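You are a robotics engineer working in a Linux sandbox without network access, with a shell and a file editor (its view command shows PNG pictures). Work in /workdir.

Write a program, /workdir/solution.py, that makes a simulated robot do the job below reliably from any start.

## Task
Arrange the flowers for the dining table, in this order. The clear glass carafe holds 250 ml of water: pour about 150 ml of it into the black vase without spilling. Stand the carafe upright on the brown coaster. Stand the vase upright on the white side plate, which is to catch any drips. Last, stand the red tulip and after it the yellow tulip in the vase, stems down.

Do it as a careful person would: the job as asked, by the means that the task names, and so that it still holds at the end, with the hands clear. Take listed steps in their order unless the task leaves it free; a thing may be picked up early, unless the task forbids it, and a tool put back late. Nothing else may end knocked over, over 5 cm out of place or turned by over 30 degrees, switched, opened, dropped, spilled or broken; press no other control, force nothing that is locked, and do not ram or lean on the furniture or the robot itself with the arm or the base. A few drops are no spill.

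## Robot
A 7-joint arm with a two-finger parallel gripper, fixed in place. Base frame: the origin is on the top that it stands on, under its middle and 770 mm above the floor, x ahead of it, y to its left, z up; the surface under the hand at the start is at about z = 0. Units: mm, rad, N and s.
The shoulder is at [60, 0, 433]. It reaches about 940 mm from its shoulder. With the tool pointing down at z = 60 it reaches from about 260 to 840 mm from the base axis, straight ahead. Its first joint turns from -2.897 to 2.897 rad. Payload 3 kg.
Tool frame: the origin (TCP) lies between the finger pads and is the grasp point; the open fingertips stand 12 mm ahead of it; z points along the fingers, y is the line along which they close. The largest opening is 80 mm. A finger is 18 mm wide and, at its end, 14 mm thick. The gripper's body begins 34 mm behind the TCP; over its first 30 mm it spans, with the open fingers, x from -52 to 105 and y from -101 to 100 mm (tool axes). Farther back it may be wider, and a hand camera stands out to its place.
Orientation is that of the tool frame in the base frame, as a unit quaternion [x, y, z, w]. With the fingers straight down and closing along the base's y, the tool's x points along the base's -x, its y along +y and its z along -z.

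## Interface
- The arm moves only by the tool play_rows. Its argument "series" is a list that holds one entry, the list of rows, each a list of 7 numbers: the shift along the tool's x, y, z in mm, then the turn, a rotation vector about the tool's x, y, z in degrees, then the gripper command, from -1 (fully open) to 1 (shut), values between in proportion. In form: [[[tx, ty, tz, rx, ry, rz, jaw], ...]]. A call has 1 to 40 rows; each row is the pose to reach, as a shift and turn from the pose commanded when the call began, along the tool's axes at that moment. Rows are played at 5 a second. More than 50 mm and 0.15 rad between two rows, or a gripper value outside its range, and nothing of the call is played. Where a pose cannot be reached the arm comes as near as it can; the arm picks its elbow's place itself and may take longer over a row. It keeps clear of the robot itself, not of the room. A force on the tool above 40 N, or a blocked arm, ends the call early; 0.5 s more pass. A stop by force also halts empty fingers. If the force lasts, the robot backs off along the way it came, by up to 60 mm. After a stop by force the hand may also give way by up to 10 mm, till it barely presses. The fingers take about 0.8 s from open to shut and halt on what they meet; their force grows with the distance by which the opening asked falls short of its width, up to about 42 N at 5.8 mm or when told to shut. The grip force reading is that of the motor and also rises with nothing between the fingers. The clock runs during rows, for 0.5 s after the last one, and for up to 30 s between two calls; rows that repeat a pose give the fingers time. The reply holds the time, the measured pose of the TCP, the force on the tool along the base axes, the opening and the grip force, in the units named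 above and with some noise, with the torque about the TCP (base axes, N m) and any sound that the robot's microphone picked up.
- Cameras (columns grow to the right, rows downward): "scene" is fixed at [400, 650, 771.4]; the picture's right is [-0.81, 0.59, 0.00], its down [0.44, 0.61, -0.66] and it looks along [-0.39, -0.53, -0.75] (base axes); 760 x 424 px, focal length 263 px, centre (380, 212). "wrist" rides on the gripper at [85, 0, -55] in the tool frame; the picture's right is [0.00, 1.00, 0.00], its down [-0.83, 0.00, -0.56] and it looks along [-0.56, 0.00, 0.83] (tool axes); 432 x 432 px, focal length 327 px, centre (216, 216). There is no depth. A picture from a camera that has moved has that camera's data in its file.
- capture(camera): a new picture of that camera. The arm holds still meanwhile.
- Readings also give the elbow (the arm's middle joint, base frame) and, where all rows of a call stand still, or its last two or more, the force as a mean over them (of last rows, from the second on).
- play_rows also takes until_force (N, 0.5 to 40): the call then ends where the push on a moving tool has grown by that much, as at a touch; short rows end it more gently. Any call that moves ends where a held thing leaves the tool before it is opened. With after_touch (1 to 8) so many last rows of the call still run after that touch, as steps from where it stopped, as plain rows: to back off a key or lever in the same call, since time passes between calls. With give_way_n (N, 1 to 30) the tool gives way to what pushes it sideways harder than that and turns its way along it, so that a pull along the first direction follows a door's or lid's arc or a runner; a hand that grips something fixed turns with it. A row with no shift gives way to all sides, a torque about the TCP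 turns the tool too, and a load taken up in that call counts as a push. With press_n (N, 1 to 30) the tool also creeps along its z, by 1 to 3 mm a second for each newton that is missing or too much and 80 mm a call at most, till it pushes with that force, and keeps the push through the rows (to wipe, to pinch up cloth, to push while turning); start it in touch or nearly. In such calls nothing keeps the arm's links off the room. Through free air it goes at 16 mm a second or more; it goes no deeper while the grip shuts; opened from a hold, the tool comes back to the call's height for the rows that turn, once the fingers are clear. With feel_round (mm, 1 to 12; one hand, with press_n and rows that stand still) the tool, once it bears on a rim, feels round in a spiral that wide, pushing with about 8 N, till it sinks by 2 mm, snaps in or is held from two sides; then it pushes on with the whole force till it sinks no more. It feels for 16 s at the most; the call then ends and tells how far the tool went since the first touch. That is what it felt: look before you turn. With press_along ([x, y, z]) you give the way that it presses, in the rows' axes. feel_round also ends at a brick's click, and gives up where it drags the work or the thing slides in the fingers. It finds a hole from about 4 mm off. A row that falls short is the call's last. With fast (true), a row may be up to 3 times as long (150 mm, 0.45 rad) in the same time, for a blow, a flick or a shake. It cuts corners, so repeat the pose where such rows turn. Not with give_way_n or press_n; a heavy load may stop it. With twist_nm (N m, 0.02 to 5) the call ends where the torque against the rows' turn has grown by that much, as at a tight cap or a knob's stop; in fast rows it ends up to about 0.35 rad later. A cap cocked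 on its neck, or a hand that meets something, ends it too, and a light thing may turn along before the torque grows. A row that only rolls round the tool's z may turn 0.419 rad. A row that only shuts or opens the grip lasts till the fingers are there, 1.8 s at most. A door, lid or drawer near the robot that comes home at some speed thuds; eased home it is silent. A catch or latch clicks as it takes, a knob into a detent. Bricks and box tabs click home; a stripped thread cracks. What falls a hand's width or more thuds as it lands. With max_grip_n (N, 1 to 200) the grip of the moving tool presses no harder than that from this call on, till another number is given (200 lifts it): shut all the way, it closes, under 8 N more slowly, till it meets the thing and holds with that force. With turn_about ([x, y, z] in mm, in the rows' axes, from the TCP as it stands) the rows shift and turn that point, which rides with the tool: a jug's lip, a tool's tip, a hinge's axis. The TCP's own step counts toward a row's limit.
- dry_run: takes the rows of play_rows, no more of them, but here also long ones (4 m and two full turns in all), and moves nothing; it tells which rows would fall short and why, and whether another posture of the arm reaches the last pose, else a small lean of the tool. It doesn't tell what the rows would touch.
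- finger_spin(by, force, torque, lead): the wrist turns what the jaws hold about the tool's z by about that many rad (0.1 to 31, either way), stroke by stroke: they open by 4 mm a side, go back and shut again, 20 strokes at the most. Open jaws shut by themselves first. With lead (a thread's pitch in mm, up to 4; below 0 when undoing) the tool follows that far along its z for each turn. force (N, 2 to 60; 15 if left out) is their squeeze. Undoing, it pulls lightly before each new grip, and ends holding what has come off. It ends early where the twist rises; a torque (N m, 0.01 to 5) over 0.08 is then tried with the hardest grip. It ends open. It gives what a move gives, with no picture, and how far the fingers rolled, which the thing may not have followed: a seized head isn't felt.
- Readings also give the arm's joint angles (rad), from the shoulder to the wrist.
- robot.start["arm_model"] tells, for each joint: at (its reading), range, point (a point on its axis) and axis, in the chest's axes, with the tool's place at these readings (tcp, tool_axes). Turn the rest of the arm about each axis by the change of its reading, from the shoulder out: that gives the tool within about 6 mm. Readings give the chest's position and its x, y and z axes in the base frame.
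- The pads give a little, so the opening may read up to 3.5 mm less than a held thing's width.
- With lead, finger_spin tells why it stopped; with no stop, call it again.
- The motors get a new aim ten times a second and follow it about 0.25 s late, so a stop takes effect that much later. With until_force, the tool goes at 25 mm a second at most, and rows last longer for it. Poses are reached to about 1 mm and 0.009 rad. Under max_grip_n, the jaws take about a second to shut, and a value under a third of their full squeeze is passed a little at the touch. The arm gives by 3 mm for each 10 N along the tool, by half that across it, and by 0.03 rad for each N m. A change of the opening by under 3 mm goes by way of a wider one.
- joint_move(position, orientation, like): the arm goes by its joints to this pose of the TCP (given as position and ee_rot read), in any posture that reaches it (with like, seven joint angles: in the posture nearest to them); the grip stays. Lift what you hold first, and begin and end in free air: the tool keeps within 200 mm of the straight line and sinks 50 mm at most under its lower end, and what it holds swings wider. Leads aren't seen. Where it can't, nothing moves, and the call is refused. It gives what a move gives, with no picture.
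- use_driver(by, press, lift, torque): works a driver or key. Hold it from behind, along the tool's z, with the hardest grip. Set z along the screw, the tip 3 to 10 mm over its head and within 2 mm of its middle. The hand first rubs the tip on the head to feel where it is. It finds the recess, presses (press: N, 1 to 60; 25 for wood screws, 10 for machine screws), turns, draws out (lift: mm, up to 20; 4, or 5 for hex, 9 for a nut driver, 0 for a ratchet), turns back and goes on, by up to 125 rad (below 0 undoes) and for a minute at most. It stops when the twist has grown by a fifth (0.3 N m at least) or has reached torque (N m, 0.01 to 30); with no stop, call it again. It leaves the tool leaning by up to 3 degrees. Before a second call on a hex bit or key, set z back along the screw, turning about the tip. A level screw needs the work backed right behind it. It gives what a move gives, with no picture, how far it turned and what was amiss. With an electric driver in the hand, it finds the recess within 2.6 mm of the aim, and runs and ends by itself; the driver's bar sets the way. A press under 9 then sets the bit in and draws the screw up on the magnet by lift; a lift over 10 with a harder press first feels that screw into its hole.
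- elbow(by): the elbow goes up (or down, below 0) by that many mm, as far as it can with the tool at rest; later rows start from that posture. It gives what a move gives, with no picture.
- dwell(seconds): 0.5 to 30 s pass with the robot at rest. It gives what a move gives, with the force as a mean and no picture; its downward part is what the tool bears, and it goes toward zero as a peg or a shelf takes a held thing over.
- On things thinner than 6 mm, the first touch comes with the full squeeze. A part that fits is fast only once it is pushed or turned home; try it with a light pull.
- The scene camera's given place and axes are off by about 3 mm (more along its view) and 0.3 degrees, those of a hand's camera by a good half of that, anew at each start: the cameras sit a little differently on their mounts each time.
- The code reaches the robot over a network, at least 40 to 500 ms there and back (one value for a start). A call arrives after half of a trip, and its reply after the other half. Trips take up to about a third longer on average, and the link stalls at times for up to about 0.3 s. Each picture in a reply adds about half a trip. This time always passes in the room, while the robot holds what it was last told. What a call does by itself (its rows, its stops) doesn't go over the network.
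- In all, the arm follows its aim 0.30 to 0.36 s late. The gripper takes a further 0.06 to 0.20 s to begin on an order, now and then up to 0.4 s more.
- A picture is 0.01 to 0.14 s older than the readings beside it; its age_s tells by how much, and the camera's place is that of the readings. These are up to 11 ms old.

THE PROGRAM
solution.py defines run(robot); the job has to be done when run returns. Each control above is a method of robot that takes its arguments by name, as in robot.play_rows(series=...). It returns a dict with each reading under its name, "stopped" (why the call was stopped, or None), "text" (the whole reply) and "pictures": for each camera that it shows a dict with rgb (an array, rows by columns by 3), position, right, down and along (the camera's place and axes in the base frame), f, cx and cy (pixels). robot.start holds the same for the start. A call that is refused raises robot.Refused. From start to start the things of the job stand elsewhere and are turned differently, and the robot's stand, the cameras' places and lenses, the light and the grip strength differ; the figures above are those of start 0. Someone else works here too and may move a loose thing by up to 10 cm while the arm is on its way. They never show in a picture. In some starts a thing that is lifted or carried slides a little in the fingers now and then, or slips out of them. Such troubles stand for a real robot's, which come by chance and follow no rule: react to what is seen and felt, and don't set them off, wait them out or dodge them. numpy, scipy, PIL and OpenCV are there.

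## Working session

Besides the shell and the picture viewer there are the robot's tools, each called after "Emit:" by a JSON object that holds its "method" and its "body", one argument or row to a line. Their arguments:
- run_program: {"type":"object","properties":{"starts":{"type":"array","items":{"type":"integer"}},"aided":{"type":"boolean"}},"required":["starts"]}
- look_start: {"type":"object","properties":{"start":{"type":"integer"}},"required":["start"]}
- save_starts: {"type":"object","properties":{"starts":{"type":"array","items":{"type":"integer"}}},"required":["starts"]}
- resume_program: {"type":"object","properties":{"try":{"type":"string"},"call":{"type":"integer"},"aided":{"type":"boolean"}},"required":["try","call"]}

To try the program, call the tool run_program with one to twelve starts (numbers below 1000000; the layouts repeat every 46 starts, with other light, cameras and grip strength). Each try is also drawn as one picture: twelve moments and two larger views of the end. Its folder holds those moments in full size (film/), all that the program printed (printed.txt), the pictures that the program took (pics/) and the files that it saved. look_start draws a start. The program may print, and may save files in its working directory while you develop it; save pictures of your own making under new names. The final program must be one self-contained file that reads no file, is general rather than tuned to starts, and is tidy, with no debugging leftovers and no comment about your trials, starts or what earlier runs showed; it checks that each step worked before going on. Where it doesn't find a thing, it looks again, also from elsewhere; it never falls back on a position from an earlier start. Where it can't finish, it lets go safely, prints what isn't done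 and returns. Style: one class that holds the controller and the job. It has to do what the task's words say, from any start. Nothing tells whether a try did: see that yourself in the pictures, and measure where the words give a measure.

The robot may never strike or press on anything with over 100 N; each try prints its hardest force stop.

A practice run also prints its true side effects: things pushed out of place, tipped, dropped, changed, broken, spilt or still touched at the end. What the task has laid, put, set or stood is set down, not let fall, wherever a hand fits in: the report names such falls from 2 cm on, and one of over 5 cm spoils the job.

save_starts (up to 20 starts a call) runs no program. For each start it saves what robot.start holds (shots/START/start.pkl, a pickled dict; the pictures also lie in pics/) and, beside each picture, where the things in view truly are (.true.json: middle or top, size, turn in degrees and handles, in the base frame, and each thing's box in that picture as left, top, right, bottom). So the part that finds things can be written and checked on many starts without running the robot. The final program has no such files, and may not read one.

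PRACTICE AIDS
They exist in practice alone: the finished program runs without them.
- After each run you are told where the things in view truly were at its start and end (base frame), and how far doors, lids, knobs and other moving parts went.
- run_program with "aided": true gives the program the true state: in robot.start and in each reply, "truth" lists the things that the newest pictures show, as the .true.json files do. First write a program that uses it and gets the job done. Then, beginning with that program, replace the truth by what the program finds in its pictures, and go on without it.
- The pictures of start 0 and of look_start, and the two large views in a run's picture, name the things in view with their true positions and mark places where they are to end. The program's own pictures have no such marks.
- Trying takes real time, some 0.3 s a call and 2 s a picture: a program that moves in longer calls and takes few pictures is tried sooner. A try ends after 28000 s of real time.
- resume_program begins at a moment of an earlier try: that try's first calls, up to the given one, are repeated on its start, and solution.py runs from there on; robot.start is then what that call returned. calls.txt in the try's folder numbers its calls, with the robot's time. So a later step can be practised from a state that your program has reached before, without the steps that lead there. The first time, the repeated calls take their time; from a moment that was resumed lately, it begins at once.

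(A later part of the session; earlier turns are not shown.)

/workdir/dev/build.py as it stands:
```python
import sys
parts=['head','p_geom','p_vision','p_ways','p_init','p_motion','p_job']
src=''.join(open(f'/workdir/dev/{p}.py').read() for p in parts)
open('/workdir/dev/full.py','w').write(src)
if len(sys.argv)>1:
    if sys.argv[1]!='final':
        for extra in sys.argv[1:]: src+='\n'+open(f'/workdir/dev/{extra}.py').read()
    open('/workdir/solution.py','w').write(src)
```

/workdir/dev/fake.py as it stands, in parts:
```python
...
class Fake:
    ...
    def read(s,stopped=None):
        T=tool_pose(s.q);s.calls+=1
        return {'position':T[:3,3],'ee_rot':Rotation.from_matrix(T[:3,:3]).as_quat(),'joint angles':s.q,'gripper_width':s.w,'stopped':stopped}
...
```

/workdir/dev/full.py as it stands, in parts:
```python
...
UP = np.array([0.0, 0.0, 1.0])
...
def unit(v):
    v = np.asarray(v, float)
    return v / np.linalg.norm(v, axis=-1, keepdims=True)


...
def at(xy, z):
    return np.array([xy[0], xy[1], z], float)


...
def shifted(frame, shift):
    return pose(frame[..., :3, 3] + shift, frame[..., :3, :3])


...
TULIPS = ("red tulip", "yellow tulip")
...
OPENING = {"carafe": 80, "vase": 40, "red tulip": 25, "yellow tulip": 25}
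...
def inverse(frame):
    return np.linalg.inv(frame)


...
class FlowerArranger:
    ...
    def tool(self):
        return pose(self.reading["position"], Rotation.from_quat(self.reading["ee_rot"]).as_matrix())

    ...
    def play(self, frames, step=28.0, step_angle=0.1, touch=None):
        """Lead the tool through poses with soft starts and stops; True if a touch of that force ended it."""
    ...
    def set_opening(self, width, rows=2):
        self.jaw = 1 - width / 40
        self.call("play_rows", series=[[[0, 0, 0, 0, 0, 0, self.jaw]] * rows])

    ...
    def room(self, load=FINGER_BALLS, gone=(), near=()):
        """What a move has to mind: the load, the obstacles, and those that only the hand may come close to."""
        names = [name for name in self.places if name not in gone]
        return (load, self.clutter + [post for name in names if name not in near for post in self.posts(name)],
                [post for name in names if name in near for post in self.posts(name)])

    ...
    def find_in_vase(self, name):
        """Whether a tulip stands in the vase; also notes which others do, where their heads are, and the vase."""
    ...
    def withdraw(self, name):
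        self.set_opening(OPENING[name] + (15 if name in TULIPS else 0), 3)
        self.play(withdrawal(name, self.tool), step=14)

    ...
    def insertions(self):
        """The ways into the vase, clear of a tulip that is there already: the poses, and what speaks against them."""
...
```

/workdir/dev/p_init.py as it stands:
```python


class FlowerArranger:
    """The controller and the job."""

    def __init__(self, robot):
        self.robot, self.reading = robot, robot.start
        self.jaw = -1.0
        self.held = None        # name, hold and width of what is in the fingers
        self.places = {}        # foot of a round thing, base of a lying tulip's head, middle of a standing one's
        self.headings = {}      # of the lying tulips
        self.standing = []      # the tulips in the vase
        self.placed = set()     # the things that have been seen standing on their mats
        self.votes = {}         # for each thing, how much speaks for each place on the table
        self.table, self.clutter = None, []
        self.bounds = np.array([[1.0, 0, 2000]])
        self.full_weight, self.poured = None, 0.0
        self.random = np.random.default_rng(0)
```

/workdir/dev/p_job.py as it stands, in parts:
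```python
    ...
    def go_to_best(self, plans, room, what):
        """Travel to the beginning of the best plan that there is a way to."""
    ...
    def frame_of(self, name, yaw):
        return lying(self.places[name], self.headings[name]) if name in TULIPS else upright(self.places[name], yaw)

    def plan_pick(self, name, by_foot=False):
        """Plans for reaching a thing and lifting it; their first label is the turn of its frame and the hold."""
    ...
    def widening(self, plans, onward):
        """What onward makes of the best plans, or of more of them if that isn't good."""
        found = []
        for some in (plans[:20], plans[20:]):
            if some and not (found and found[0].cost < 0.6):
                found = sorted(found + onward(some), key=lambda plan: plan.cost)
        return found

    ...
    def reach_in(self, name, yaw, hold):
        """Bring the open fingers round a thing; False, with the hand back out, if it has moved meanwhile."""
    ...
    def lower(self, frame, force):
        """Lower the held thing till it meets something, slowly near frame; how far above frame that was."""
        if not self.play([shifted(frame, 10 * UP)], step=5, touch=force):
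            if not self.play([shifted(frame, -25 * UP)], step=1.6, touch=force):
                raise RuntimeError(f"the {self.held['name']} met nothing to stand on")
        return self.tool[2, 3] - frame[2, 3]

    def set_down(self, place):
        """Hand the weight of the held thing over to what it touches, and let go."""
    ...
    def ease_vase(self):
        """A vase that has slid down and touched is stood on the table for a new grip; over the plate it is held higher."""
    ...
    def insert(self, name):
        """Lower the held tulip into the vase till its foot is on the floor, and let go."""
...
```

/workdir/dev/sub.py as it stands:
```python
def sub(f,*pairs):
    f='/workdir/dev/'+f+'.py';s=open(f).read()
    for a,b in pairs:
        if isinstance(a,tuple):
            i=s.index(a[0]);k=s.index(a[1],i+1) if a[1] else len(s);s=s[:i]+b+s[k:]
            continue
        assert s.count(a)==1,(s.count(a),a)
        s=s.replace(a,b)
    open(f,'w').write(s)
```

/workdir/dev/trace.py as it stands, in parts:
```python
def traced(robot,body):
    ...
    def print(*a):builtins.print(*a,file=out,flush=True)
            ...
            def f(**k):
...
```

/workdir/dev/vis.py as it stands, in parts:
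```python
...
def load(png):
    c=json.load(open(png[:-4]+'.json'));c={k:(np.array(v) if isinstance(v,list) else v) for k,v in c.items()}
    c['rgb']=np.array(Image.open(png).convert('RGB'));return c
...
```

```bash
cd /workdir/dev; cat > /tmp/ed.py <<'EOF'
from sub import sub
sub('p_job',
('''        doubted = False
        for _ in range(4):
            plan = self.go_to_best(self.widening(self.plan_pick(name, by_foot), onward), self.room(), f"the {name}")
            (yaw, hold), planned = plan.labels[0], self.frame_of(name, 0)
            self.set_opening(OPENING[name])
''','''        doubted, touches = False, 0
        for _ in range(4):
            plan = self.go_to_best(self.widening(self.plan_pick(name, by_foot), onward), self.room(), f"the {name}")
            (yaw, hold), planned = plan.labels[0], self.frame_of(name, 0)
            self.set_opening(OPENING[name] + (PAST_LEAF * touches if name in TULIPS else 0))
'''),
('''            if change[:3, 3].max() < 20 and change[:3, :3].max() < 0.15 and self.reach_in(name, yaw, hold):
                break
        else:
            raise RuntimeError(f"the {name} didn't stay where it was seen")
''','''            if change[:3, 3].max() < 20 and change[:3, :3].max() < 0.15:
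                if self.reach_in(name, yaw, hold):
                    break
                touches += 1
        else:
            raise RuntimeError(f"the fingers didn't get round the {name}")
'''),
('''"""Bring the open fingers round a thing; False, with the hand back out, if it has moved meanwhile."""''',
 '''"""Bring the open fingers round a thing; False, with the hand back out, if it has moved or they touch it."""'''),
('''        self.set_opening(OPENING[name] + (15 if name in TULIPS else 0), 3)
''','''        """Open the fingers, so wide that a standing tulip's head can't catch between them, and draw them back."""
        self.set_opening(76 if name in self.standing else max(OPENING[name], 40), 3)
'''),
(('    def ease_vase(self):','    def touch_down'),'''    def ease_vase(self):
        """A vase that has slid down is stood on the table for a new grip; high up or over the plate it is held higher."""
        thing = self.tool @ inverse(self.held["hold"])
        foot = at(thing[:3, 3], 0)
        away = foot - self.places["plate"]
        if np.linalg.norm(away) < 135 or thing[2, 3] > 40:
            self.held["hold"] = shifted(self.held["hold"], 8 * UP)
            self.play([shifted(self.tool, 8 * UP)], step=5)
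        else:
            aside = max(170 - np.linalg.norm(away), 0) * unit(away)
            self.play([shifted(self.tool, aside + 4 * UP)], step=4)
            self.lower(shifted(self.tool, -(thing[2, 3] + 4) * UP), 3)
            self.set_down(foot + aside)
            raise RuntimeError("the vase slid or touched something on its way")

'''),
('''            if not self.play([inside, leaning], step=5, step_angle=0.03, touch=2.5):
                self.lower(floor, 2)
            if self.tool[2, 3] > floor[2, 3] + 30:
''','''            self.play([inside, leaning], step=5, step_angle=0.03, touch=2.5)
            for _ in range(3):
                if self.tool[2, 3] > floor[2, 3] + 45 or self.lower(floor, 2) < 8:
                    break
            if self.tool[2, 3] > floor[2, 3] + 30:
'''))
sub('p_ways',('''SAFE, TRIES = 0.2, 8
''','''# A leaf that stands up is in the way of the fingers; after each touch they open wider by this much.
PAST_LEAF = 18.0
SAFE, TRIES = 0.2, 8
'''))
EOF
python3 -c "import sys;sys.path.insert(0,'.');exec(open('/tmp/ed.py').read())"; grep -n "def lower" -A8 p_job.py
```

```text
250:    def lower(self, frame, force):
251-        """Lower the held thing till it meets something, slowly near frame; how far above frame that was."""
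252-        if not self.play([shifted(frame, 10 * UP)], step=5, touch=force):
253-            if not self.play([shifted(frame, -25 * UP)], step=1.6, touch=force):
254-                raise RuntimeError(f"the {self.held['name']} met nothing to stand on")
255-        return self.tool[2, 3] - frame[2, 3]
256-
257-    def set_down(self, place):
258-        """Hand the weight of the held thing over to what it touches, and let go."""
```

```bash
cd /workdir; cp runs/023_start13/snaps.pkl dev/snaps13.pkl; cat > dev/r13.py <<'EOF'
def body(j):
    import pickle
    snaps=pickle.load(open('/workdir/dev/snaps13.pkl','rb'));t=j.reading['clock']
    n=187 if t<436 else 191 if t<450 else 200
    j.__dict__.update(snaps[n])
    if n==187:
        hold=j.held['hold']
        frames=min((f for f,c in j.insertions()),key=lambda f:np.abs((f[0]@hold-j.tool)*[1,1,1,.01]).sum())
        j.bring_tulip=lambda name:frames
        j.insert('yellow tulip');del j.bring_tulip;print(j.find_in_vase('yellow tulip'))
    if n==191:
        j.withdraw('yellow tulip');print(j.find_in_vase('yellow tulip'))
    if n==200:
        j.standing=['red tulip'];j.places.pop('yellow tulip',None)
    j.run()
def run(robot):traced(robot,body)
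EOF
python3 dev/build.py trace r13
```

```text
(no output)
```

Emit:
{"method": "resume_program", "body": {
  "try": "023_start13",
  "call": 191,
  "aided": true
}}

```text
start 13: the program ran to its end; ended at 459 s after 7 calls; force stops 0; side effects: none; picture: runs/024_start13/film.png
truly, at the start (base frame, mm): carafe middle [634.0, -128.0, 125.0], turned 67.0 degrees; vase middle [494.0, -62.0, 100.0], turned -44.0 degrees; coaster middle [511.0, 334.0, 3.0], turned -52.0 degrees; side plate top [255.0, 249.0, 6.0], turned 80.0 degrees; tulip middle [439.0, -312.0, 8.0], turned -135.0 degrees; tulip middle [361.0, -390.0, 9.0], turned -135.0 degrees
truly, at the end (base frame, mm): carafe middle [513.0, 337.0, 131.0], turned 110.0 degrees; vase middle [257.0, 250.0, 106.0], turned 55.0 degrees; coaster middle [510.0, 335.0, 3.0], turned -52.0 degrees; tulip middle [235.0, 255.0, 183.0], turned -147.0 degrees; tulip middle [279.0, 238.0, 183.0], turned 120.0 degrees
True
all done
```

Emit:
{"method": "resume_program", "body": {
  "try": "023_start13",
  "call": 187,
  "aided": true
}}

```text
start 13: the program ran to its end; ended at 464 s after 15 calls; force stops 0; side effects: none; picture: runs/025_start13/film.png
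truly, at the start (base frame, mm): carafe middle [634.0, -128.0, 125.0], turned 67.0 degrees; vase middle [494.0, -62.0, 100.0], turned -44.0 degrees; coaster middle [511.0, 334.0, 3.0], turned -52.0 degrees; side plate top [255.0, 249.0, 6.0], turned 80.0 degrees; tulip middle [439.0, -312.0, 8.0], turned -135.0 degrees; tulip middle [361.0, -390.0, 9.0], turned -135.0 degrees
truly, at the end (base frame, mm): carafe middle [513.0, 337.0, 131.0], turned 110.0 degrees; vase middle [257.0, 250.0, 106.0], turned 55.0 degrees; coaster middle [510.0, 335.0, 3.0], turned -52.0 degrees; tulip middle [235.0, 255.0, 183.0], turned -147.0 degrees; tulip middle [255.0, 277.0, 195.0], turned 109.0 degrees
True
all done
```

Emit:
{"method": "resume_program", "body": {
  "try": "023_start13",
  "call": 200,
  "aided": true
}}

```text
start 13: the program ran to its end; ended at 560 s after 57 calls; force stops 0; side effects: none; picture: runs/026_start13/film.png
truly, at the start (base frame, mm): carafe middle [634.0, -128.0, 125.0], turned 67.0 degrees; vase middle [494.0, -62.0, 100.0], turned -44.0 degrees; coaster middle [511.0, 334.0, 3.0], turned -52.0 degrees; side plate top [255.0, 249.0, 6.0], turned 80.0 degrees; tulip middle [439.0, -312.0, 8.0], turned -135.0 degrees; tulip middle [361.0, -390.0, 9.0], turned -135.0 degrees
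truly, at the end (base frame, mm): carafe middle [513.0, 337.0, 131.0], turned 110.0 degrees; vase middle [257.0, 250.0, 106.0], turned 55.0 degrees; coaster middle [510.0, 335.0, 3.0], turned -52.0 degrees; side plate top [254.0, 249.0, 6.0], turned 80.0 degrees; tulip middle [233.0, 254.0, 182.0], turned -165.0 degrees; vase top [257.0, 250.0, 14.0], turned 55.0 degrees; tulip middle [261.0, 276.0, 195.0], turned -173.0 degrees
trying to stand the yellow tulip in the vase: a joint move was cut short: the arm was blocked; the commanded pose is now the measured one
all done
```

```bash
cd /workdir; for r in 025 026; do echo == $r; grep -v "LOC\|survey\|look_at" runs/${r}_start13/trace.txt | sed 's/stopped in row \([0-9]*\).*asked;[^(]*  / TOUCH\1 /; s/; the commanded.*ro //; s/  */ /g' | cut -c1-200; done
```

```text
== 025
#1 PIC0 scene insert/check_unmoved/watch carafe(513,337,131 t0) vase(257,250,106 t0) coaster(510,335,3 t0) tulip1(235,255,183 t24) tulip2(261,258,431 t4)
#2 t440 body/insert/play p[272.1 251.4 420.1] F[ 0.1 -0.1 0.6] M[-3. -1. 1.] w6.0 g29 tulip2(260,260,315 t4) side plate(254,249,10 t0) potted succulent(13,351,112 t0)
#3 t445 body/insert/play p[263.3 278.2 327.4] F[-0.3 -0.4 -0.1] M[ 1. 2. -2.] w6.1 g28 TOUCH22 tulip2(256,278,222 t2)
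#4 t446 insert/lower/play p[262.5 278.9 324.1] F[ 0.4 -1.3 0.5] M[-16. -2. -2.] w6.1 g29 TOUCH3 tulip2(255,278,219 t2)
#5 t448 insert/lower/play p[261.8 280. 321.6] F[ 0.4 -1.6 0.8] M[-16. -2. -2.] w6.4 g29 TOUCH3 tulip2(256,278,216 t3)
#6 t450 insert/lower/play p[260.6 281.8 308.4] F[ 0. -1.8 0.7] M[-29. 0. 2.] w6.4 g29 TOUCH3 tulip2(255,278,203 t4)
#7 t451 insert/release/set_opening p[260.4 283.3 309.1] F[ 0.1 -0.5 -0.2] M[ 1. -1. 0.] w10.1 g0 tulip2(258,278,197 t4)
#8 t453 insert/release/set_opening p[260.4 283.3 309. ] F[-0. 0.3 -0.1] M[-1. 1. 0.] w15.3 g0 tulip2(255,277,195 t3)
#9 t455 release/withdraw/set_opening p[260.4 283.3 309. ] F[-0.1 0.1 -0.2] M[ 0. 0. -2.] w76.6 g0 
#10 t458 release/withdraw/play p[310.6 197.6 322.8] F[0.7 0.6 0.4] M[-3. 1. -2.] w76.6 g0 
#13 PIC2 scene body/find_in_vase
True
all done
== 026
#3 PIC1 scene attempt/put_in_vase/find_in_vase
trying to stand the yellow tulip in the vase: a joint move was cut short: the arm was blocked; the commanded pose is now the measured one
#27 t498 pick_up/go_to_best/travel p[111.3 593.6 177.1] F[0.8 0.6 0.4] M[ 1. 2. -1.] w40.6 g0 side plate(254,249,10 t0)
#28 t499 pick_tulip/pick_up/set_opening p[111.5 593.6 177.1] F[-0.2 0.1 -0.1] M[-2. 4. 2.] w25.3 g0 
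#29 PIC12 scene pick_up/check_unmoved/watch
#30 PIC13 wrist put_in_vase/pick_tulip/pick_up
#31 t502 pick_up/reach_in/play p[115.8 584.3 57.5] F[-1.4 -0.4 -0.4] M[ 0. -3. 1.] w25.3 g0 
#32 t504 pick_up/reach_in/play p[117.2 581.2 54.1] F[-0.3 -0.7 1.3] M[ 1. 1. -1.] w25.3 g0 stopped in row 3: the force on the tool changed by as much as was asked
#33 t507 pick_up/reach_in/play p[107.5 593.7 177.9] F[-0.1 -0.1 -0.1] M[ 0. 2. -1.] w25.4 g0 
#34 t510 pick_up/go_to_best/travel p[129.8 566.9 180.9] F[0.4 0.5 0.1] M[ 2. 2. -2.] w25.4 g0 
#35 t512 pick_tulip/pick_up/set_opening p[129.8 567.1 181.1] F[-0.2 0.1 -0. ] M[ 6. 0. -2.] w43.3 g0 
#36 PIC14 scene pick_up/check_unmoved/watch
#37 PIC15 wrist put_in_vase/pick_tulip/pick_up
#38 t515 pick_up/reach_in/play p[122.9 575.2 60.2] F[-0.3 0.3 0.3] M[4. 5. 0.] w43.3 g0 
#39 t518 pick_up/reach_in/play p[131.7 565.8 17.5] F[-0.6 0.5 0.1] M[-2. 0. 0.] w43.3 g0 
#40 t520 pick_tulip/pick_up/set_opening p[131.7 565.8 17.5] F[ 0.1 -0.1 -0.1] M[ 0. -2. 0.] w6.0 g29 tulip2(67,645,16 t88)
#41 t522 pick_tulip/pick_up/play p[131. 566. 42.1] F[-0.3 -0.6 -0.3] M[3. 0. 1.] w6.0 g29 tulip2(66,645,41 t88)
#42 t527 insert/bring_tulip/play p[129.8 566.1 345.6] F[-0.1 -0.4 -0.1] M[-2. -5. -2.] w6.0 g29 tulip2(130,570,243 t0)
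#43 t529 bring_tulip/go_to_best/travel p[330.5 344.3 406.9] F[ 0. 0.3 -0.5] M[-1. 3. 0.] w6.0 g28 tulip2(354,410,332 t42)
#44 t531 bring_tulip/go_to_best/travel p[272.4 282.5 472.2] F[-0.3 -0.3 -0.6] M[ 2. -1. -3.] w6.0 g30 tulip2(321,309,386 t33)
#45 t533 bring_tulip/go_to_best/travel p[273.4 248.6 536.1] F[-0.8 0.3 0.3] M[-1. 3. 4.] w5.9 g29 tulip2(270,250,433 t3)
#46 PIC16 scene insert/check_unmoved/watch tulip2(271,250,433 t3)
#47 t539 put_in_vase/insert/play p[271.7 251.4 421.3] F[-1. 1. 0.] M[-1. 0. -2.] w5.9 g28 tulip2(269,252,318 t2)
#48 t545 put_in_vase/insert/play p[260.4 283.1 311. ] F[ 0.9 -2.1 0.6] M[-24. -2. -3.] w5.9 g30 tulip1(233,254,182 t24) tulip2(261,276,208 t2)
#49 t546 insert/lower/play p[261. 283.5 309.8] F[ 0.1 -2.3 1.1] M[-24. 3. 0.] w5.9 g29 tulip2(261,276,207 t2)
#50 t548 insert/lower/play p[261.2 283.4 301.9] F[ 0.1 -2.5 0.2] M[-24. -1. 4.] w5.9 g29 TOUCH7 tulip2(262,276,199 t2)
#51 t550 insert/release/set_opening p[260.3 284.1 301.4] F[ 0.1 -0.6 0.3] M[ 1. -4. 0.] w9.6 g0 tulip2(261,276,195 t2)
#52 t552 insert/release/set_opening p[260.3 284.1 301.4] F[ 0. -0.1 0.1] M[-3. 1. -2.] w14.7 g0 tulip2(261,276,195 t3)
#53 t554 release/withdraw/set_opening p[260.5 283.9 302.6] F[-0.2 -0.1 -0.1] M[2. 2. 2.] w76.4 g0 
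#54 t557 release/withdraw/play p[311.9 194.4 334.4] F[ 0.1 -0.3 -0.1] M[-4. 2. -1.] w76.4 g0 
#57 PIC18 scene attempt/put_in_vase/find_in_vase
all done
```

```bash
cd /workdir; grep -n "" runs/026_start13/trace.txt | sed -n 18,42p | cut -c1-220; python3 - <<'EOF'
import pickle,sys,numpy as np
sys.path.insert(0,'dev')
np.set_printoptions(precision=2,suppress=True,linewidth=200)
L=pickle.load(open('runs/026_start13/log.pkl','rb'))
for l in L[:13]:print(l['n'],l['tag'],l['q'])
EOF
grep -l "blocked" runs/0[12]*/trace.txt; sed -n 125,190p dev/p_geom.py
```

```text
18:#17 PIC8 wrist pick_tulip/find/survey
19:#18 t482 find/survey/travel p[ 125.3 -381.5  714.8] F[ 0.6  0.2 -0.9] M[-3.  1.  1.] w40.6 g0  
20:#19 PIC9 wrist pick_tulip/find/survey
21:#20 PIC10 scene pick_tulip/find/survey
22:  LOC yellow tulip [145.3 561.6   0. ] 312 v0.78 
23:#21 t485 look_at/go_to_best/travel p[ 329.6 -340.2  810.9] F[ 0.4 -0.2  0.1] M[-2.  1. -2.] w40.6 g0  
24:#22 t486 look_at/go_to_best/travel p[ 454.3 -206.6  916.1] F[-0.4 -0.1  0. ] M[1. 1. 1.] w40.6 g0 the arm was blocked; the commanded pose is now the measured one 
25:trying to stand the yellow tulip in the vase: a joint move was cut short: the arm was blocked; the commanded pose is now the measured one
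26:#23 t489 look_at/go_to_best/travel p[622.6 131.6 746.7] F[-0.2  0.4  0.6] M[2. 2. 5.] w40.6 g0  
27:#24 t491 look_at/go_to_best/travel p[451.9 516.7 550.6] F[ 0.1 -0.4 -0.7] M[ 2.  1. -1.] w40.6 g0  
28:#25 t493 look_at/go_to_best/travel p[180.5 596.  314.9] F[ 0.1  0.6 -0.8] M[ 0. -1.  2.] w40.6 g0   potted succulent(13,351,112 t0)
29:#26 PIC11 wrist pick_tulip/find/look_at
30:  LOC yellow tulip [146.3 554.1   0. ] 311 v0.75 
31:#27 t498 pick_up/go_to_best/travel p[111.3 593.6 177.1] F[0.8 0.6 0.4] M[ 1.  2. -1.] w40.6 g0   side plate(254,249,10 t0)
32:#28 t499 pick_tulip/pick_up/set_opening p[111.5 593.6 177.1] F[-0.2  0.1 -0.1] M[-2.  4.  2.] w25.3 g0  
33:#29 PIC12 scene pick_up/check_unmoved/watch
34:  LOC yellow tulip [128.8 581.3   0. ] 222 v-0.01 
35:#30 PIC13 wrist put_in_vase/pick_tulip/pick_up
36:  LOC yellow tulip [142.4 552.4   0. ] 311 v0.75 
37:#31 t502 pick_up/reach_in/play p[115.8 584.3  57.5] F[-1.4 -0.4 -0.4] M[ 0. -3.  1.] w25.3 g0  
38:#32 t504 pick_up/reach_in/play p[117.2 581.2  54.1] F[-0.3 -0.7  1.3] M[ 1.  1. -1.] w25.3 g0 stopped in row 3: the force on the tool changed by as much as was asked; the commanded pose now lies on the ro 
39:#33 t507 pick_up/reach_in/play p[107.5 593.7 177.9] F[-0.1 -0.1 -0.1] M[ 0.  2. -1.] w25.4 g0  
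40:#34 t510 pick_up/go_to_best/travel p[129.8 566.9 180.9] F[0.4 0.5 0.1] M[ 2.  2. -2.] w25.4 g0  
41:#35 t512 pick_tulip/pick_up/set_opening p[129.8 567.1 181.1] F[-0.2  0.1 -0. ] M[ 6.  0. -2.] w43.3 g0  
42:#36 PIC14 scene pick_up/check_unmoved/watch
2 put_in_vase/find_in_vase/look_at [ 0.49 -0.49 -0.    2.23  0.51  1.73  1.18]
3 attempt/put_in_vase/find_in_vase [ 0.49 -0.49 -0.    2.23  0.51  1.73  1.18]
5 put_in_vase/find_in_vase/look_at [ 0.33 -0.3  -0.22  2.2   0.62  1.91  0.82]
7 put_in_vase/find_in_vase/look_at [ 0.48 -0.14  0.08  1.93  0.48  1.85  1.36]
10 pick_tulip/find/survey [ 1.37 -0.15  0.02  1.45  0.    2.22 -0.01]
11 pick_tulip/find/survey [ 1.37 -0.15  0.02  1.45  0.    2.22 -0.01]
13 pick_tulip/find/survey [ 0.69 -0.15  0.01  1.45  0.    2.22  0.  ]
15 pick_tulip/find/survey [ 0.07 -0.15 -0.07  1.45 -0.01  2.22  0.01]
17 pick_tulip/find/survey [-0.66 -0.15 -0.04  1.45 -0.    2.22  0.01]
19 pick_tulip/find/survey [-1.34 -0.15 -0.05  1.45 -0.01  2.22  0.  ]
20 pick_tulip/find/survey [-1.34 -0.15 -0.05  1.45 -0.01  2.22  0.  ]
26 pick_tulip/find/look_at [ 1.17  0.73  0.27  1.28 -0.1   1.76 -0.01]
29 pick_up/check_unmoved/watch [ 1.7   0.76 -0.13  1.61 -0.29  1.25 -0.55]
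runs/026_start13/trace.txt
def step_towards(q, frames):
    """One least-motion step of the joints towards the tool poses, as the controller takes it; also the miss."""
    rots, origins = link_frames(q)
    axes = np.stack([rots[:, i, :, 1 if i % 2 else 2] for i in range(7)], 1)
    jac = np.concatenate([np.cross(axes, origins[:, 6:] - origins) / 300, axes], 2)
    spin = 0.5 * np.cross(rots[:, 6], frames[:, :3, :3], axis=1).sum(2)
    miss = np.concatenate([(frames[:, :3, 3] - origins[:, 6]) / 300, spin], 1)
    push = np.linalg.solve(jac.transpose(0, 2, 1) @ jac + 3e-4 * np.eye(6), miss[..., None])
    return q + np.clip((jac @ push)[..., 0], -0.4, 0.4), np.linalg.norm(miss, axis=1)


# The arm as balls: link, centre in that link's frame, radius.
ARM_BALLS = np.array(
    [(0, 0, -70, 0, 62), (0, 0, 0, -70, 62), (0, 0, 0, -140, 62),
     (1, 0, 70, 0, 62), (1, 0, 0, 0, 62), (1, 0, 15, 100, 60), (1, 0, 0, 175, 58),
     (2, 0, 0, 240, 58), (2, 45, 25, 280, 58), (2, 82, 55, 316, 58),
     (3, 0, -55, 0, 58), (3, -42, -25, 50, 58), (3, -82, 0, 100, 58),
     (4, 0, 0, -225, 56), (4, 0, 45, -180, 46), (4, 0, 82, -130, 34), (4, 0, 88, -75, 38), (4, 0, 78, 0, 54),
     (5, 0, 5, 0, 54), (5, -45, 0, -5, 48), (5, -88, 0, -35, 50), (5, -88, 0, 15, 50),
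     (6, 0, 0, -140, 50), (6, 0, -55, -125, 34), (6, 0, 55, -125, 34), (6, 0, 0, -90, 36), (6, 50, 0, -82, 22)]
    + [(6, 0, y, z, 27) for y in (-78, -40, 40, 78) for z in (-60, -92)]
    + [(6, 0, 0, -60, 27), (6, 85, 0, -57, 26)], float)
ELBOW_END = 13
FINGER_BALLS = np.array([(0, -50, -12, 22), (0, 50, -12, 22), (0, 0, -8, 20)], float)
SHUT_FINGERS = np.array([(0, 0, -8, 22)], float)
# The robot's own stand: its plate (lowest and highest corner) and posts (x, y, radius, bottom, top).
STAND_PLATE = np.array([[-198.0, -131, 0], [150, 219, 101]])
STAND_POSTS = [(20, 0, 112, 100, 175), (45, 0, 85, 175, 250), (-165, 178, 30, 100, 1400)]
CAMERA_PLACE = np.array([85.0, 0, -55])
CAMERA_AXES = np.array([[0, -0.826, -0.564], [1, 0, 0], [0, -0.564, 0.826]])


def ball_centres(q, load=()):
    """Links, centres and radii of the balls of the arm, and of a load given as balls in the tool's frame."""
    balls = np.vstack([ARM_BALLS] + [np.r_[6, ball] for ball in load])
    link = balls[:, 0].astype(int)
    rots, origins = link_frames(q)
    centres = np.empty(np.shape(q)[:-1] + (len(balls), 3))
    for i in range(7):
        centres[..., link == i, :] = balls[link == i, 1:4] @ rots[..., i, :, :].swapaxes(-1, -2) + origins[..., i, None, :]
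    return link, centres, balls[:, 4]


def gap_to_posts(centres, radii, posts):
    """For each posture, the least gap between its balls and upright cylinders."""
    gap = np.full(len(centres), np.inf)
    for x, y, radius, bottom, top in posts:
        across = np.maximum(np.sqrt((centres[..., 0] - x) ** 2 + (centres[..., 1] - y) ** 2) - radius, 0)
        above = np.maximum(np.maximum(centres[..., 2] - top, bottom - centres[..., 2]), 0)
        gap = np.minimum(gap, (np.sqrt(across ** 2 + above ** 2) - radii).min(1))
    return gap


def gap_between(centres, radii, these, those):
    a, b = centres[:, these], centres[:, those]
    square = (a ** 2).sum(2)[:, :, None] + (b ** 2).sum(2)[:, None] - 2 * a @ b.transpose(0, 2, 1)
    return (np.sqrt(np.maximum(square, 0)) - radii[these, None] - radii[those]).min((1, 2))


def spread_out(q, merit, count, apart=0.5):
    """Indices of the best postures that differ from each other."""
    left, chosen = np.argsort(-merit), []
    while len(left) and len(chosen) < count:
        chosen.append(left[0])
        left = left[np.linalg.norm(q[left] - q[left[0]], axis=1) > apart]
    return np.array(chosen, int)
```

View /workdir/runs/026_start13/film.png

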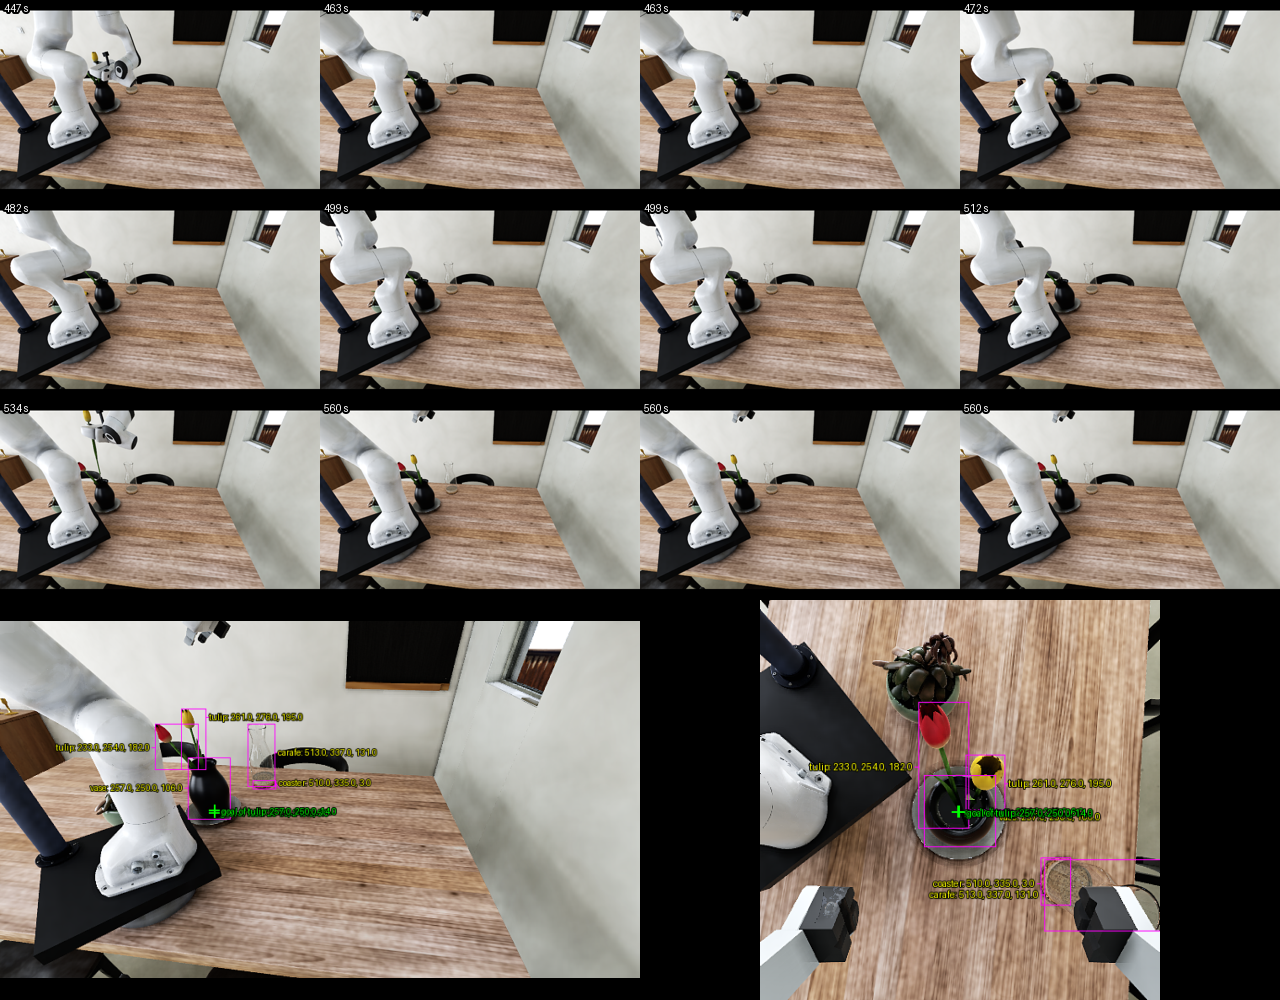

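```bash
cd /workdir; python3 dev/build.py; awk 'length>120{n++} length>125{print FILENAME":"FNR": "length} END{print n}' dev/head.py dev/p_geom.py dev/p_vision.py dev/p_ways.py dev/p_init.py dev/p_motion.py dev/p_job.py; python3 - <<'EOF'
import ast,re
s=open('/workdir/dev/full.py').read();t=ast.parse(s)
names=[n.name for n in ast.walk(t) if isinstance(n,ast.FunctionDef)]+[x.id for n in t.body if isinstance(n,ast.Assign) for tg in n.targets for x in ast.walk(tg) if isinstance(x,ast.Name)]
print([n for n in names if len(re.findall(r'\b'+n+r'\b',s))<2])
EOF
sed -n 1,124p dev/p_geom.py
```

```text
dev/p_vision.py:136: 131
dev/p_vision.py:207: 128
dev/p_vision.py:208: 126
dev/p_vision.py:209: 129
dev/p_ways.py:10: 128
dev/p_ways.py:45: 128
dev/p_job.py:17: 130
dev/p_job.py:385: 130
dev/p_job.py:498: 148
dev/p_job.py:510: 129
dev/p_job.py:539: 134
23
['__init__']
# ---------------------------------------------------------------- geometry

UP = np.array([0.0, 0.0, 1.0])
SHOULDER = np.array([60.0, 0.0, 433.0])
LINK_OFFSETS = np.array([SHOULDER, [0, 0, 0], [0, 0, 0], [82.5, 0, 316], [-82.5, 0, 384], [0, 0, 0], [-88, 0, 207]])
JOINT_RANGE = np.array([[-2.862, 2.862], [-1.728, 1.728], [-2.862, 2.862], [0.47, 3.037],
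                        [-2.862, 2.862], [-0.576, 3.124], [-3.648, 2.077]])


def unit(v):
    v = np.asarray(v, float)
    return v / np.linalg.norm(v, axis=-1, keepdims=True)


def level(yaw):
    """The level unit vector that points towards yaw."""
    return np.stack([np.cos(yaw), np.sin(yaw), np.zeros_like(yaw)], -1)


def yaw_of(v):
    return np.arctan2(v[..., 1], v[..., 0])


def wrap(angle):
    return (angle + np.pi) % (2 * np.pi) - np.pi


def at(xy, z):
    return np.array([xy[0], xy[1], z], float)


def turn(axis, angle):
    """Rotation matrices about the coordinate axis with that index."""
    angle = np.asarray(angle, float)
    i, j = (axis + 1) % 3, (axis + 2) % 3
    rot = np.zeros(angle.shape + (3, 3))
    rot[..., axis, axis] = 1
    rot[..., i, i] = rot[..., j, j] = np.cos(angle)
    rot[..., j, i] = np.sin(angle)
    rot[..., i, j] = -rot[..., j, i]
    return rot


def pose(position, rotation):
    position, rotation = np.asarray(position, float), np.asarray(rotation, float)
    out = np.zeros(np.broadcast_shapes(position.shape[:-1], rotation.shape[:-2]) + (4, 4))
    out[..., :3, :3], out[..., :3, 3], out[..., 3, 3] = rotation, position, 1
    return out


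def shifted(frame, shift):
    return pose(frame[..., :3, 3] + shift, frame[..., :3, :3])


def apply(frame, points):
    return np.asarray(points, float) @ frame[:3, :3].T + frame[:3, 3]


def facing(yaw, pitch=0.0, roll=0.0):
    """Tool axes that point towards yaw and down by pitch, camera on top, then rolled about that heading."""
    return turn(2, yaw) @ turn(0, roll) @ turn(1, pitch) @ np.array([[0, 0, 1], [0, -1, 0], [1, 0, 0.0]])


def between(frames, step=25.0, step_angle=0.1):
    """Poses along the straight lines through frames, without the first."""
    out = []
    for a, b in zip(frames, frames[1:]):
        spin = Rotation.from_matrix(a[:3, :3].T @ b[:3, :3]).as_rotvec()
        shift = b[:3, 3] - a[:3, 3]
        count = max(1, int(np.ceil(max(np.linalg.norm(shift) / step, np.linalg.norm(spin) / step_angle) - 1e-6)))
        share = np.arange(1, count + 1)[:, None] / count
        out.append(pose(a[:3, 3] + share * shift, a[:3, :3] @ Rotation.from_rotvec(share * spin).as_matrix()))
    return np.concatenate(out)


# ---------------------------------------------------------------- the arm

def link_frames(q):
    """Axes and origins of the seven links; the last is the tool."""
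    q = np.asarray(q, float)
    rot, origin = np.broadcast_to(np.eye(3), q.shape[:-1] + (3, 3)), np.zeros(q.shape[:-1] + (3,))
    rots, origins = [], []
    for i in range(7):
        origin = origin + rot @ LINK_OFFSETS[i]
        rot = rot @ turn(1 if i % 2 else 2, q[..., i])
        rots.append(rot)
        origins.append(origin)
    return np.stack(rots, -3), np.stack(origins, -2)


def tool_pose(q):
    rots, origins = link_frames(q)
    return pose(origins[..., 6, :], rots[..., 6, :, :])


def joint_room(q):
    return np.minimum(q - JOINT_RANGE[:, 0], JOINT_RANGE[:, 1] - q).min(-1)


def postures(frame, step=0.03):
    """All sets of joint angles that put the tool at frame, in closed form for a sweep of the last joint."""
    upper, fore = LINK_OFFSETS[3], LINK_OFFSETS[4]
    q7 = np.arange(*JOINT_RANGE[6], step)
    rot6 = frame[:3, :3] @ turn(2, -q7)
    wrist = frame[:3, 3] - rot6 @ LINK_OFFSETS[6] - SHOULDER
    dot, cross = upper @ fore, upper[0] * fore[2] - upper[2] * fore[0]
    cos4 = ((wrist ** 2).sum(-1) - upper @ upper - fore @ fore) / (2 * np.hypot(dot, cross))
    q4 = np.arctan2(cross, dot) + np.arccos(np.clip(cos4, -1, 1))
    in4, in6 = turn(1, -q4) @ upper + fore, np.einsum("nji,nj->ni", rot6, wrist)
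    sin5 = -in6[:, 1] / in4[:, 0]
    real = (abs(cos4) < 1) & (abs(sin5) < 1)
    q4, q7, rot6, in4, in6, sin5 = (x[real] for x in (q4, q7, rot6, in4, in6, sin5))
    found = []
    for q5 in (np.arcsin(sin5), wrap(np.pi - np.arcsin(sin5))):
        q6 = wrap(np.arctan2(in4[:, 0] * np.cos(q5), in4[:, 2]) - np.arctan2(in6[:, 0], in6[:, 2]) - 1) + 1
        rot3 = rot6 @ turn(1, -q6) @ turn(2, -q5) @ turn(1, -q4)
        for s in (1, -1):
            found.append(np.stack([np.arctan2(s * rot3[:, 1, 2], s * rot3[:, 0, 2]),
                                   s * np.arccos(np.clip(rot3[:, 2, 2], -1, 1)),
                                   np.arctan2(s * rot3[:, 2, 1], -s * rot3[:, 2, 0]), q4, q5, q6, q7], 1))
    found = np.concatenate(found)
    return found[joint_room(found) > 0]
```

```bash
cd /workdir/dev; awk 'length>120{print FILENAME":"FNR": "$0}' head.py p_geom.py p_vision.py p_ways.py p_init.py p_motion.py p_job.py
```

```text
p_geom.py:164:         centres[..., link == i, :] = balls[link == i, 1:4] @ rots[..., i, :, :].swapaxes(-1, -2) + origins[..., i, None, :]
p_vision.py:136:         out = across - sight * ((foot + points) * across).sum(-1, keepdims=True) / ((foot + points) * sight).sum(-1, keepdims=True)
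p_vision.py:207:             score += (shown(name, bases, yaws, np.arange(8, 58, 4), s) - shown("wood", bases, yaws, np.arange(3, 58, 4), s)) / 6
p_vision.py:208:         score -= 0.5 * (shown("stem", bases, yaws, [2, 4, 6, 9]) + shown("stem", bases, yaws, -STEM - np.array([2, 4, 6, 9])))
p_vision.py:209:         return score + 0.5 * (shown("stem", bases, yaws, [-2, -4, -6]) + shown("stem", bases, yaws, -STEM + np.array([2, 4, 6])))
p_vision.py:240:     return ndimage.binary_erosion(table, iterations=2) & ((PLAN < STAND_PLATE[0]) | (PLAN > STAND_PLATE[1]))[..., :2].any(-1)
p_ways.py:10: BODIES = {"carafe": [(*p, 20) for p in circle(30, 19, 6)] + [(0, 0, 60, 50), (0, 0, 110, 49), (0, 0, 160, 38), (0, 0, 222, 42)],
p_ways.py:17: CARRY_HEIGHTS = {"carafe": (72, 170, 275, 335), "vase": (16, 48, 140, 270), **dict.fromkeys(TULIPS, (42, 140, 245, 305))}
p_ways.py:45:     return [(pose([0, 0, STEM_GRIP], facing(0, -rise)), 0.6 * abs(rise - 0.1)) for rise in (0.05, 0.25, 0.42, 0.55, -0.2, -0.4)]
p_ways.py:81:     """The kinds of carry, none under lowest: height of the foot, outward bulge of the arc, and what speaks against it."""
p_ways.py:133:     return nearest + unit(place - nearest + 1e-6 * level(yaw_of(place))) * max(np.linalg.norm(place - nearest), radius + 1)
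p_motion.py:99:         gap = np.minimum(gap, (self.bounds[:, 2] - (outer[..., :2] @ self.bounds[:, :2].T + sized[:, None]).max(1)).min(1))
p_motion.py:171:             vias = start + self.random.uniform(0, 1, (500, 1)) * (goal - start) + self.random.normal(0, scatter, (500, 7))
p_job.py:17:             self.travel(np.array([azimuth, -0.15 + 0.2 * (attempt % 3), 0, 1.45 - 0.15 * (attempt % 3), 0, 2.22, 0]), self.room())
p_job.py:70:                     cost = 0.25 * lean if not attempt else abs(lean - 0.35) + 0.3 * abs(wrap(side - attempt * np.pi / 2))
p_job.py:354:         """A vase that has slid down is stood on the table for a new grip; high up or over the plate it is held higher."""
p_job.py:385:         goals = [((yaw, side), pouring(vase, yaw, side, 0.0), 0) for yaw in np.arange(0, 2 * np.pi, np.pi / 8) for side in (1, -1)
p_job.py:468:             return [(None, between([tool_pose(plan.end)] + frames + withdrawal(name, shifted(frames[-1], -12 * UP))), 0)]
p_job.py:477:             plans = plans or self.plan_lowering(self.begin(choices, self.room(SHUT_FINGERS, [name], near)), name, hold, near)
p_job.py:498:                     goals.append(((place, yaw), upright(place + LIFT[name] * UP, yaw), np.linalg.norm(place - base) / 500 + abs(yaw - heading) / 4))
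p_job.py:510:                         yield None, raising(start, shift, heading + twist) @ hold, 0.1 * abs(twist) + 0.1 * (shift @ outward > 0)
p_job.py:539:         plan = brought[0] if brought else self.go_to_best(self.plan_insertion(name, hold), self.room(load_of(name, hold)), "the vase")
p_job.py:571:         """What remains to be done by all that is known: the words for each step, its method and the thing it handles."""
```

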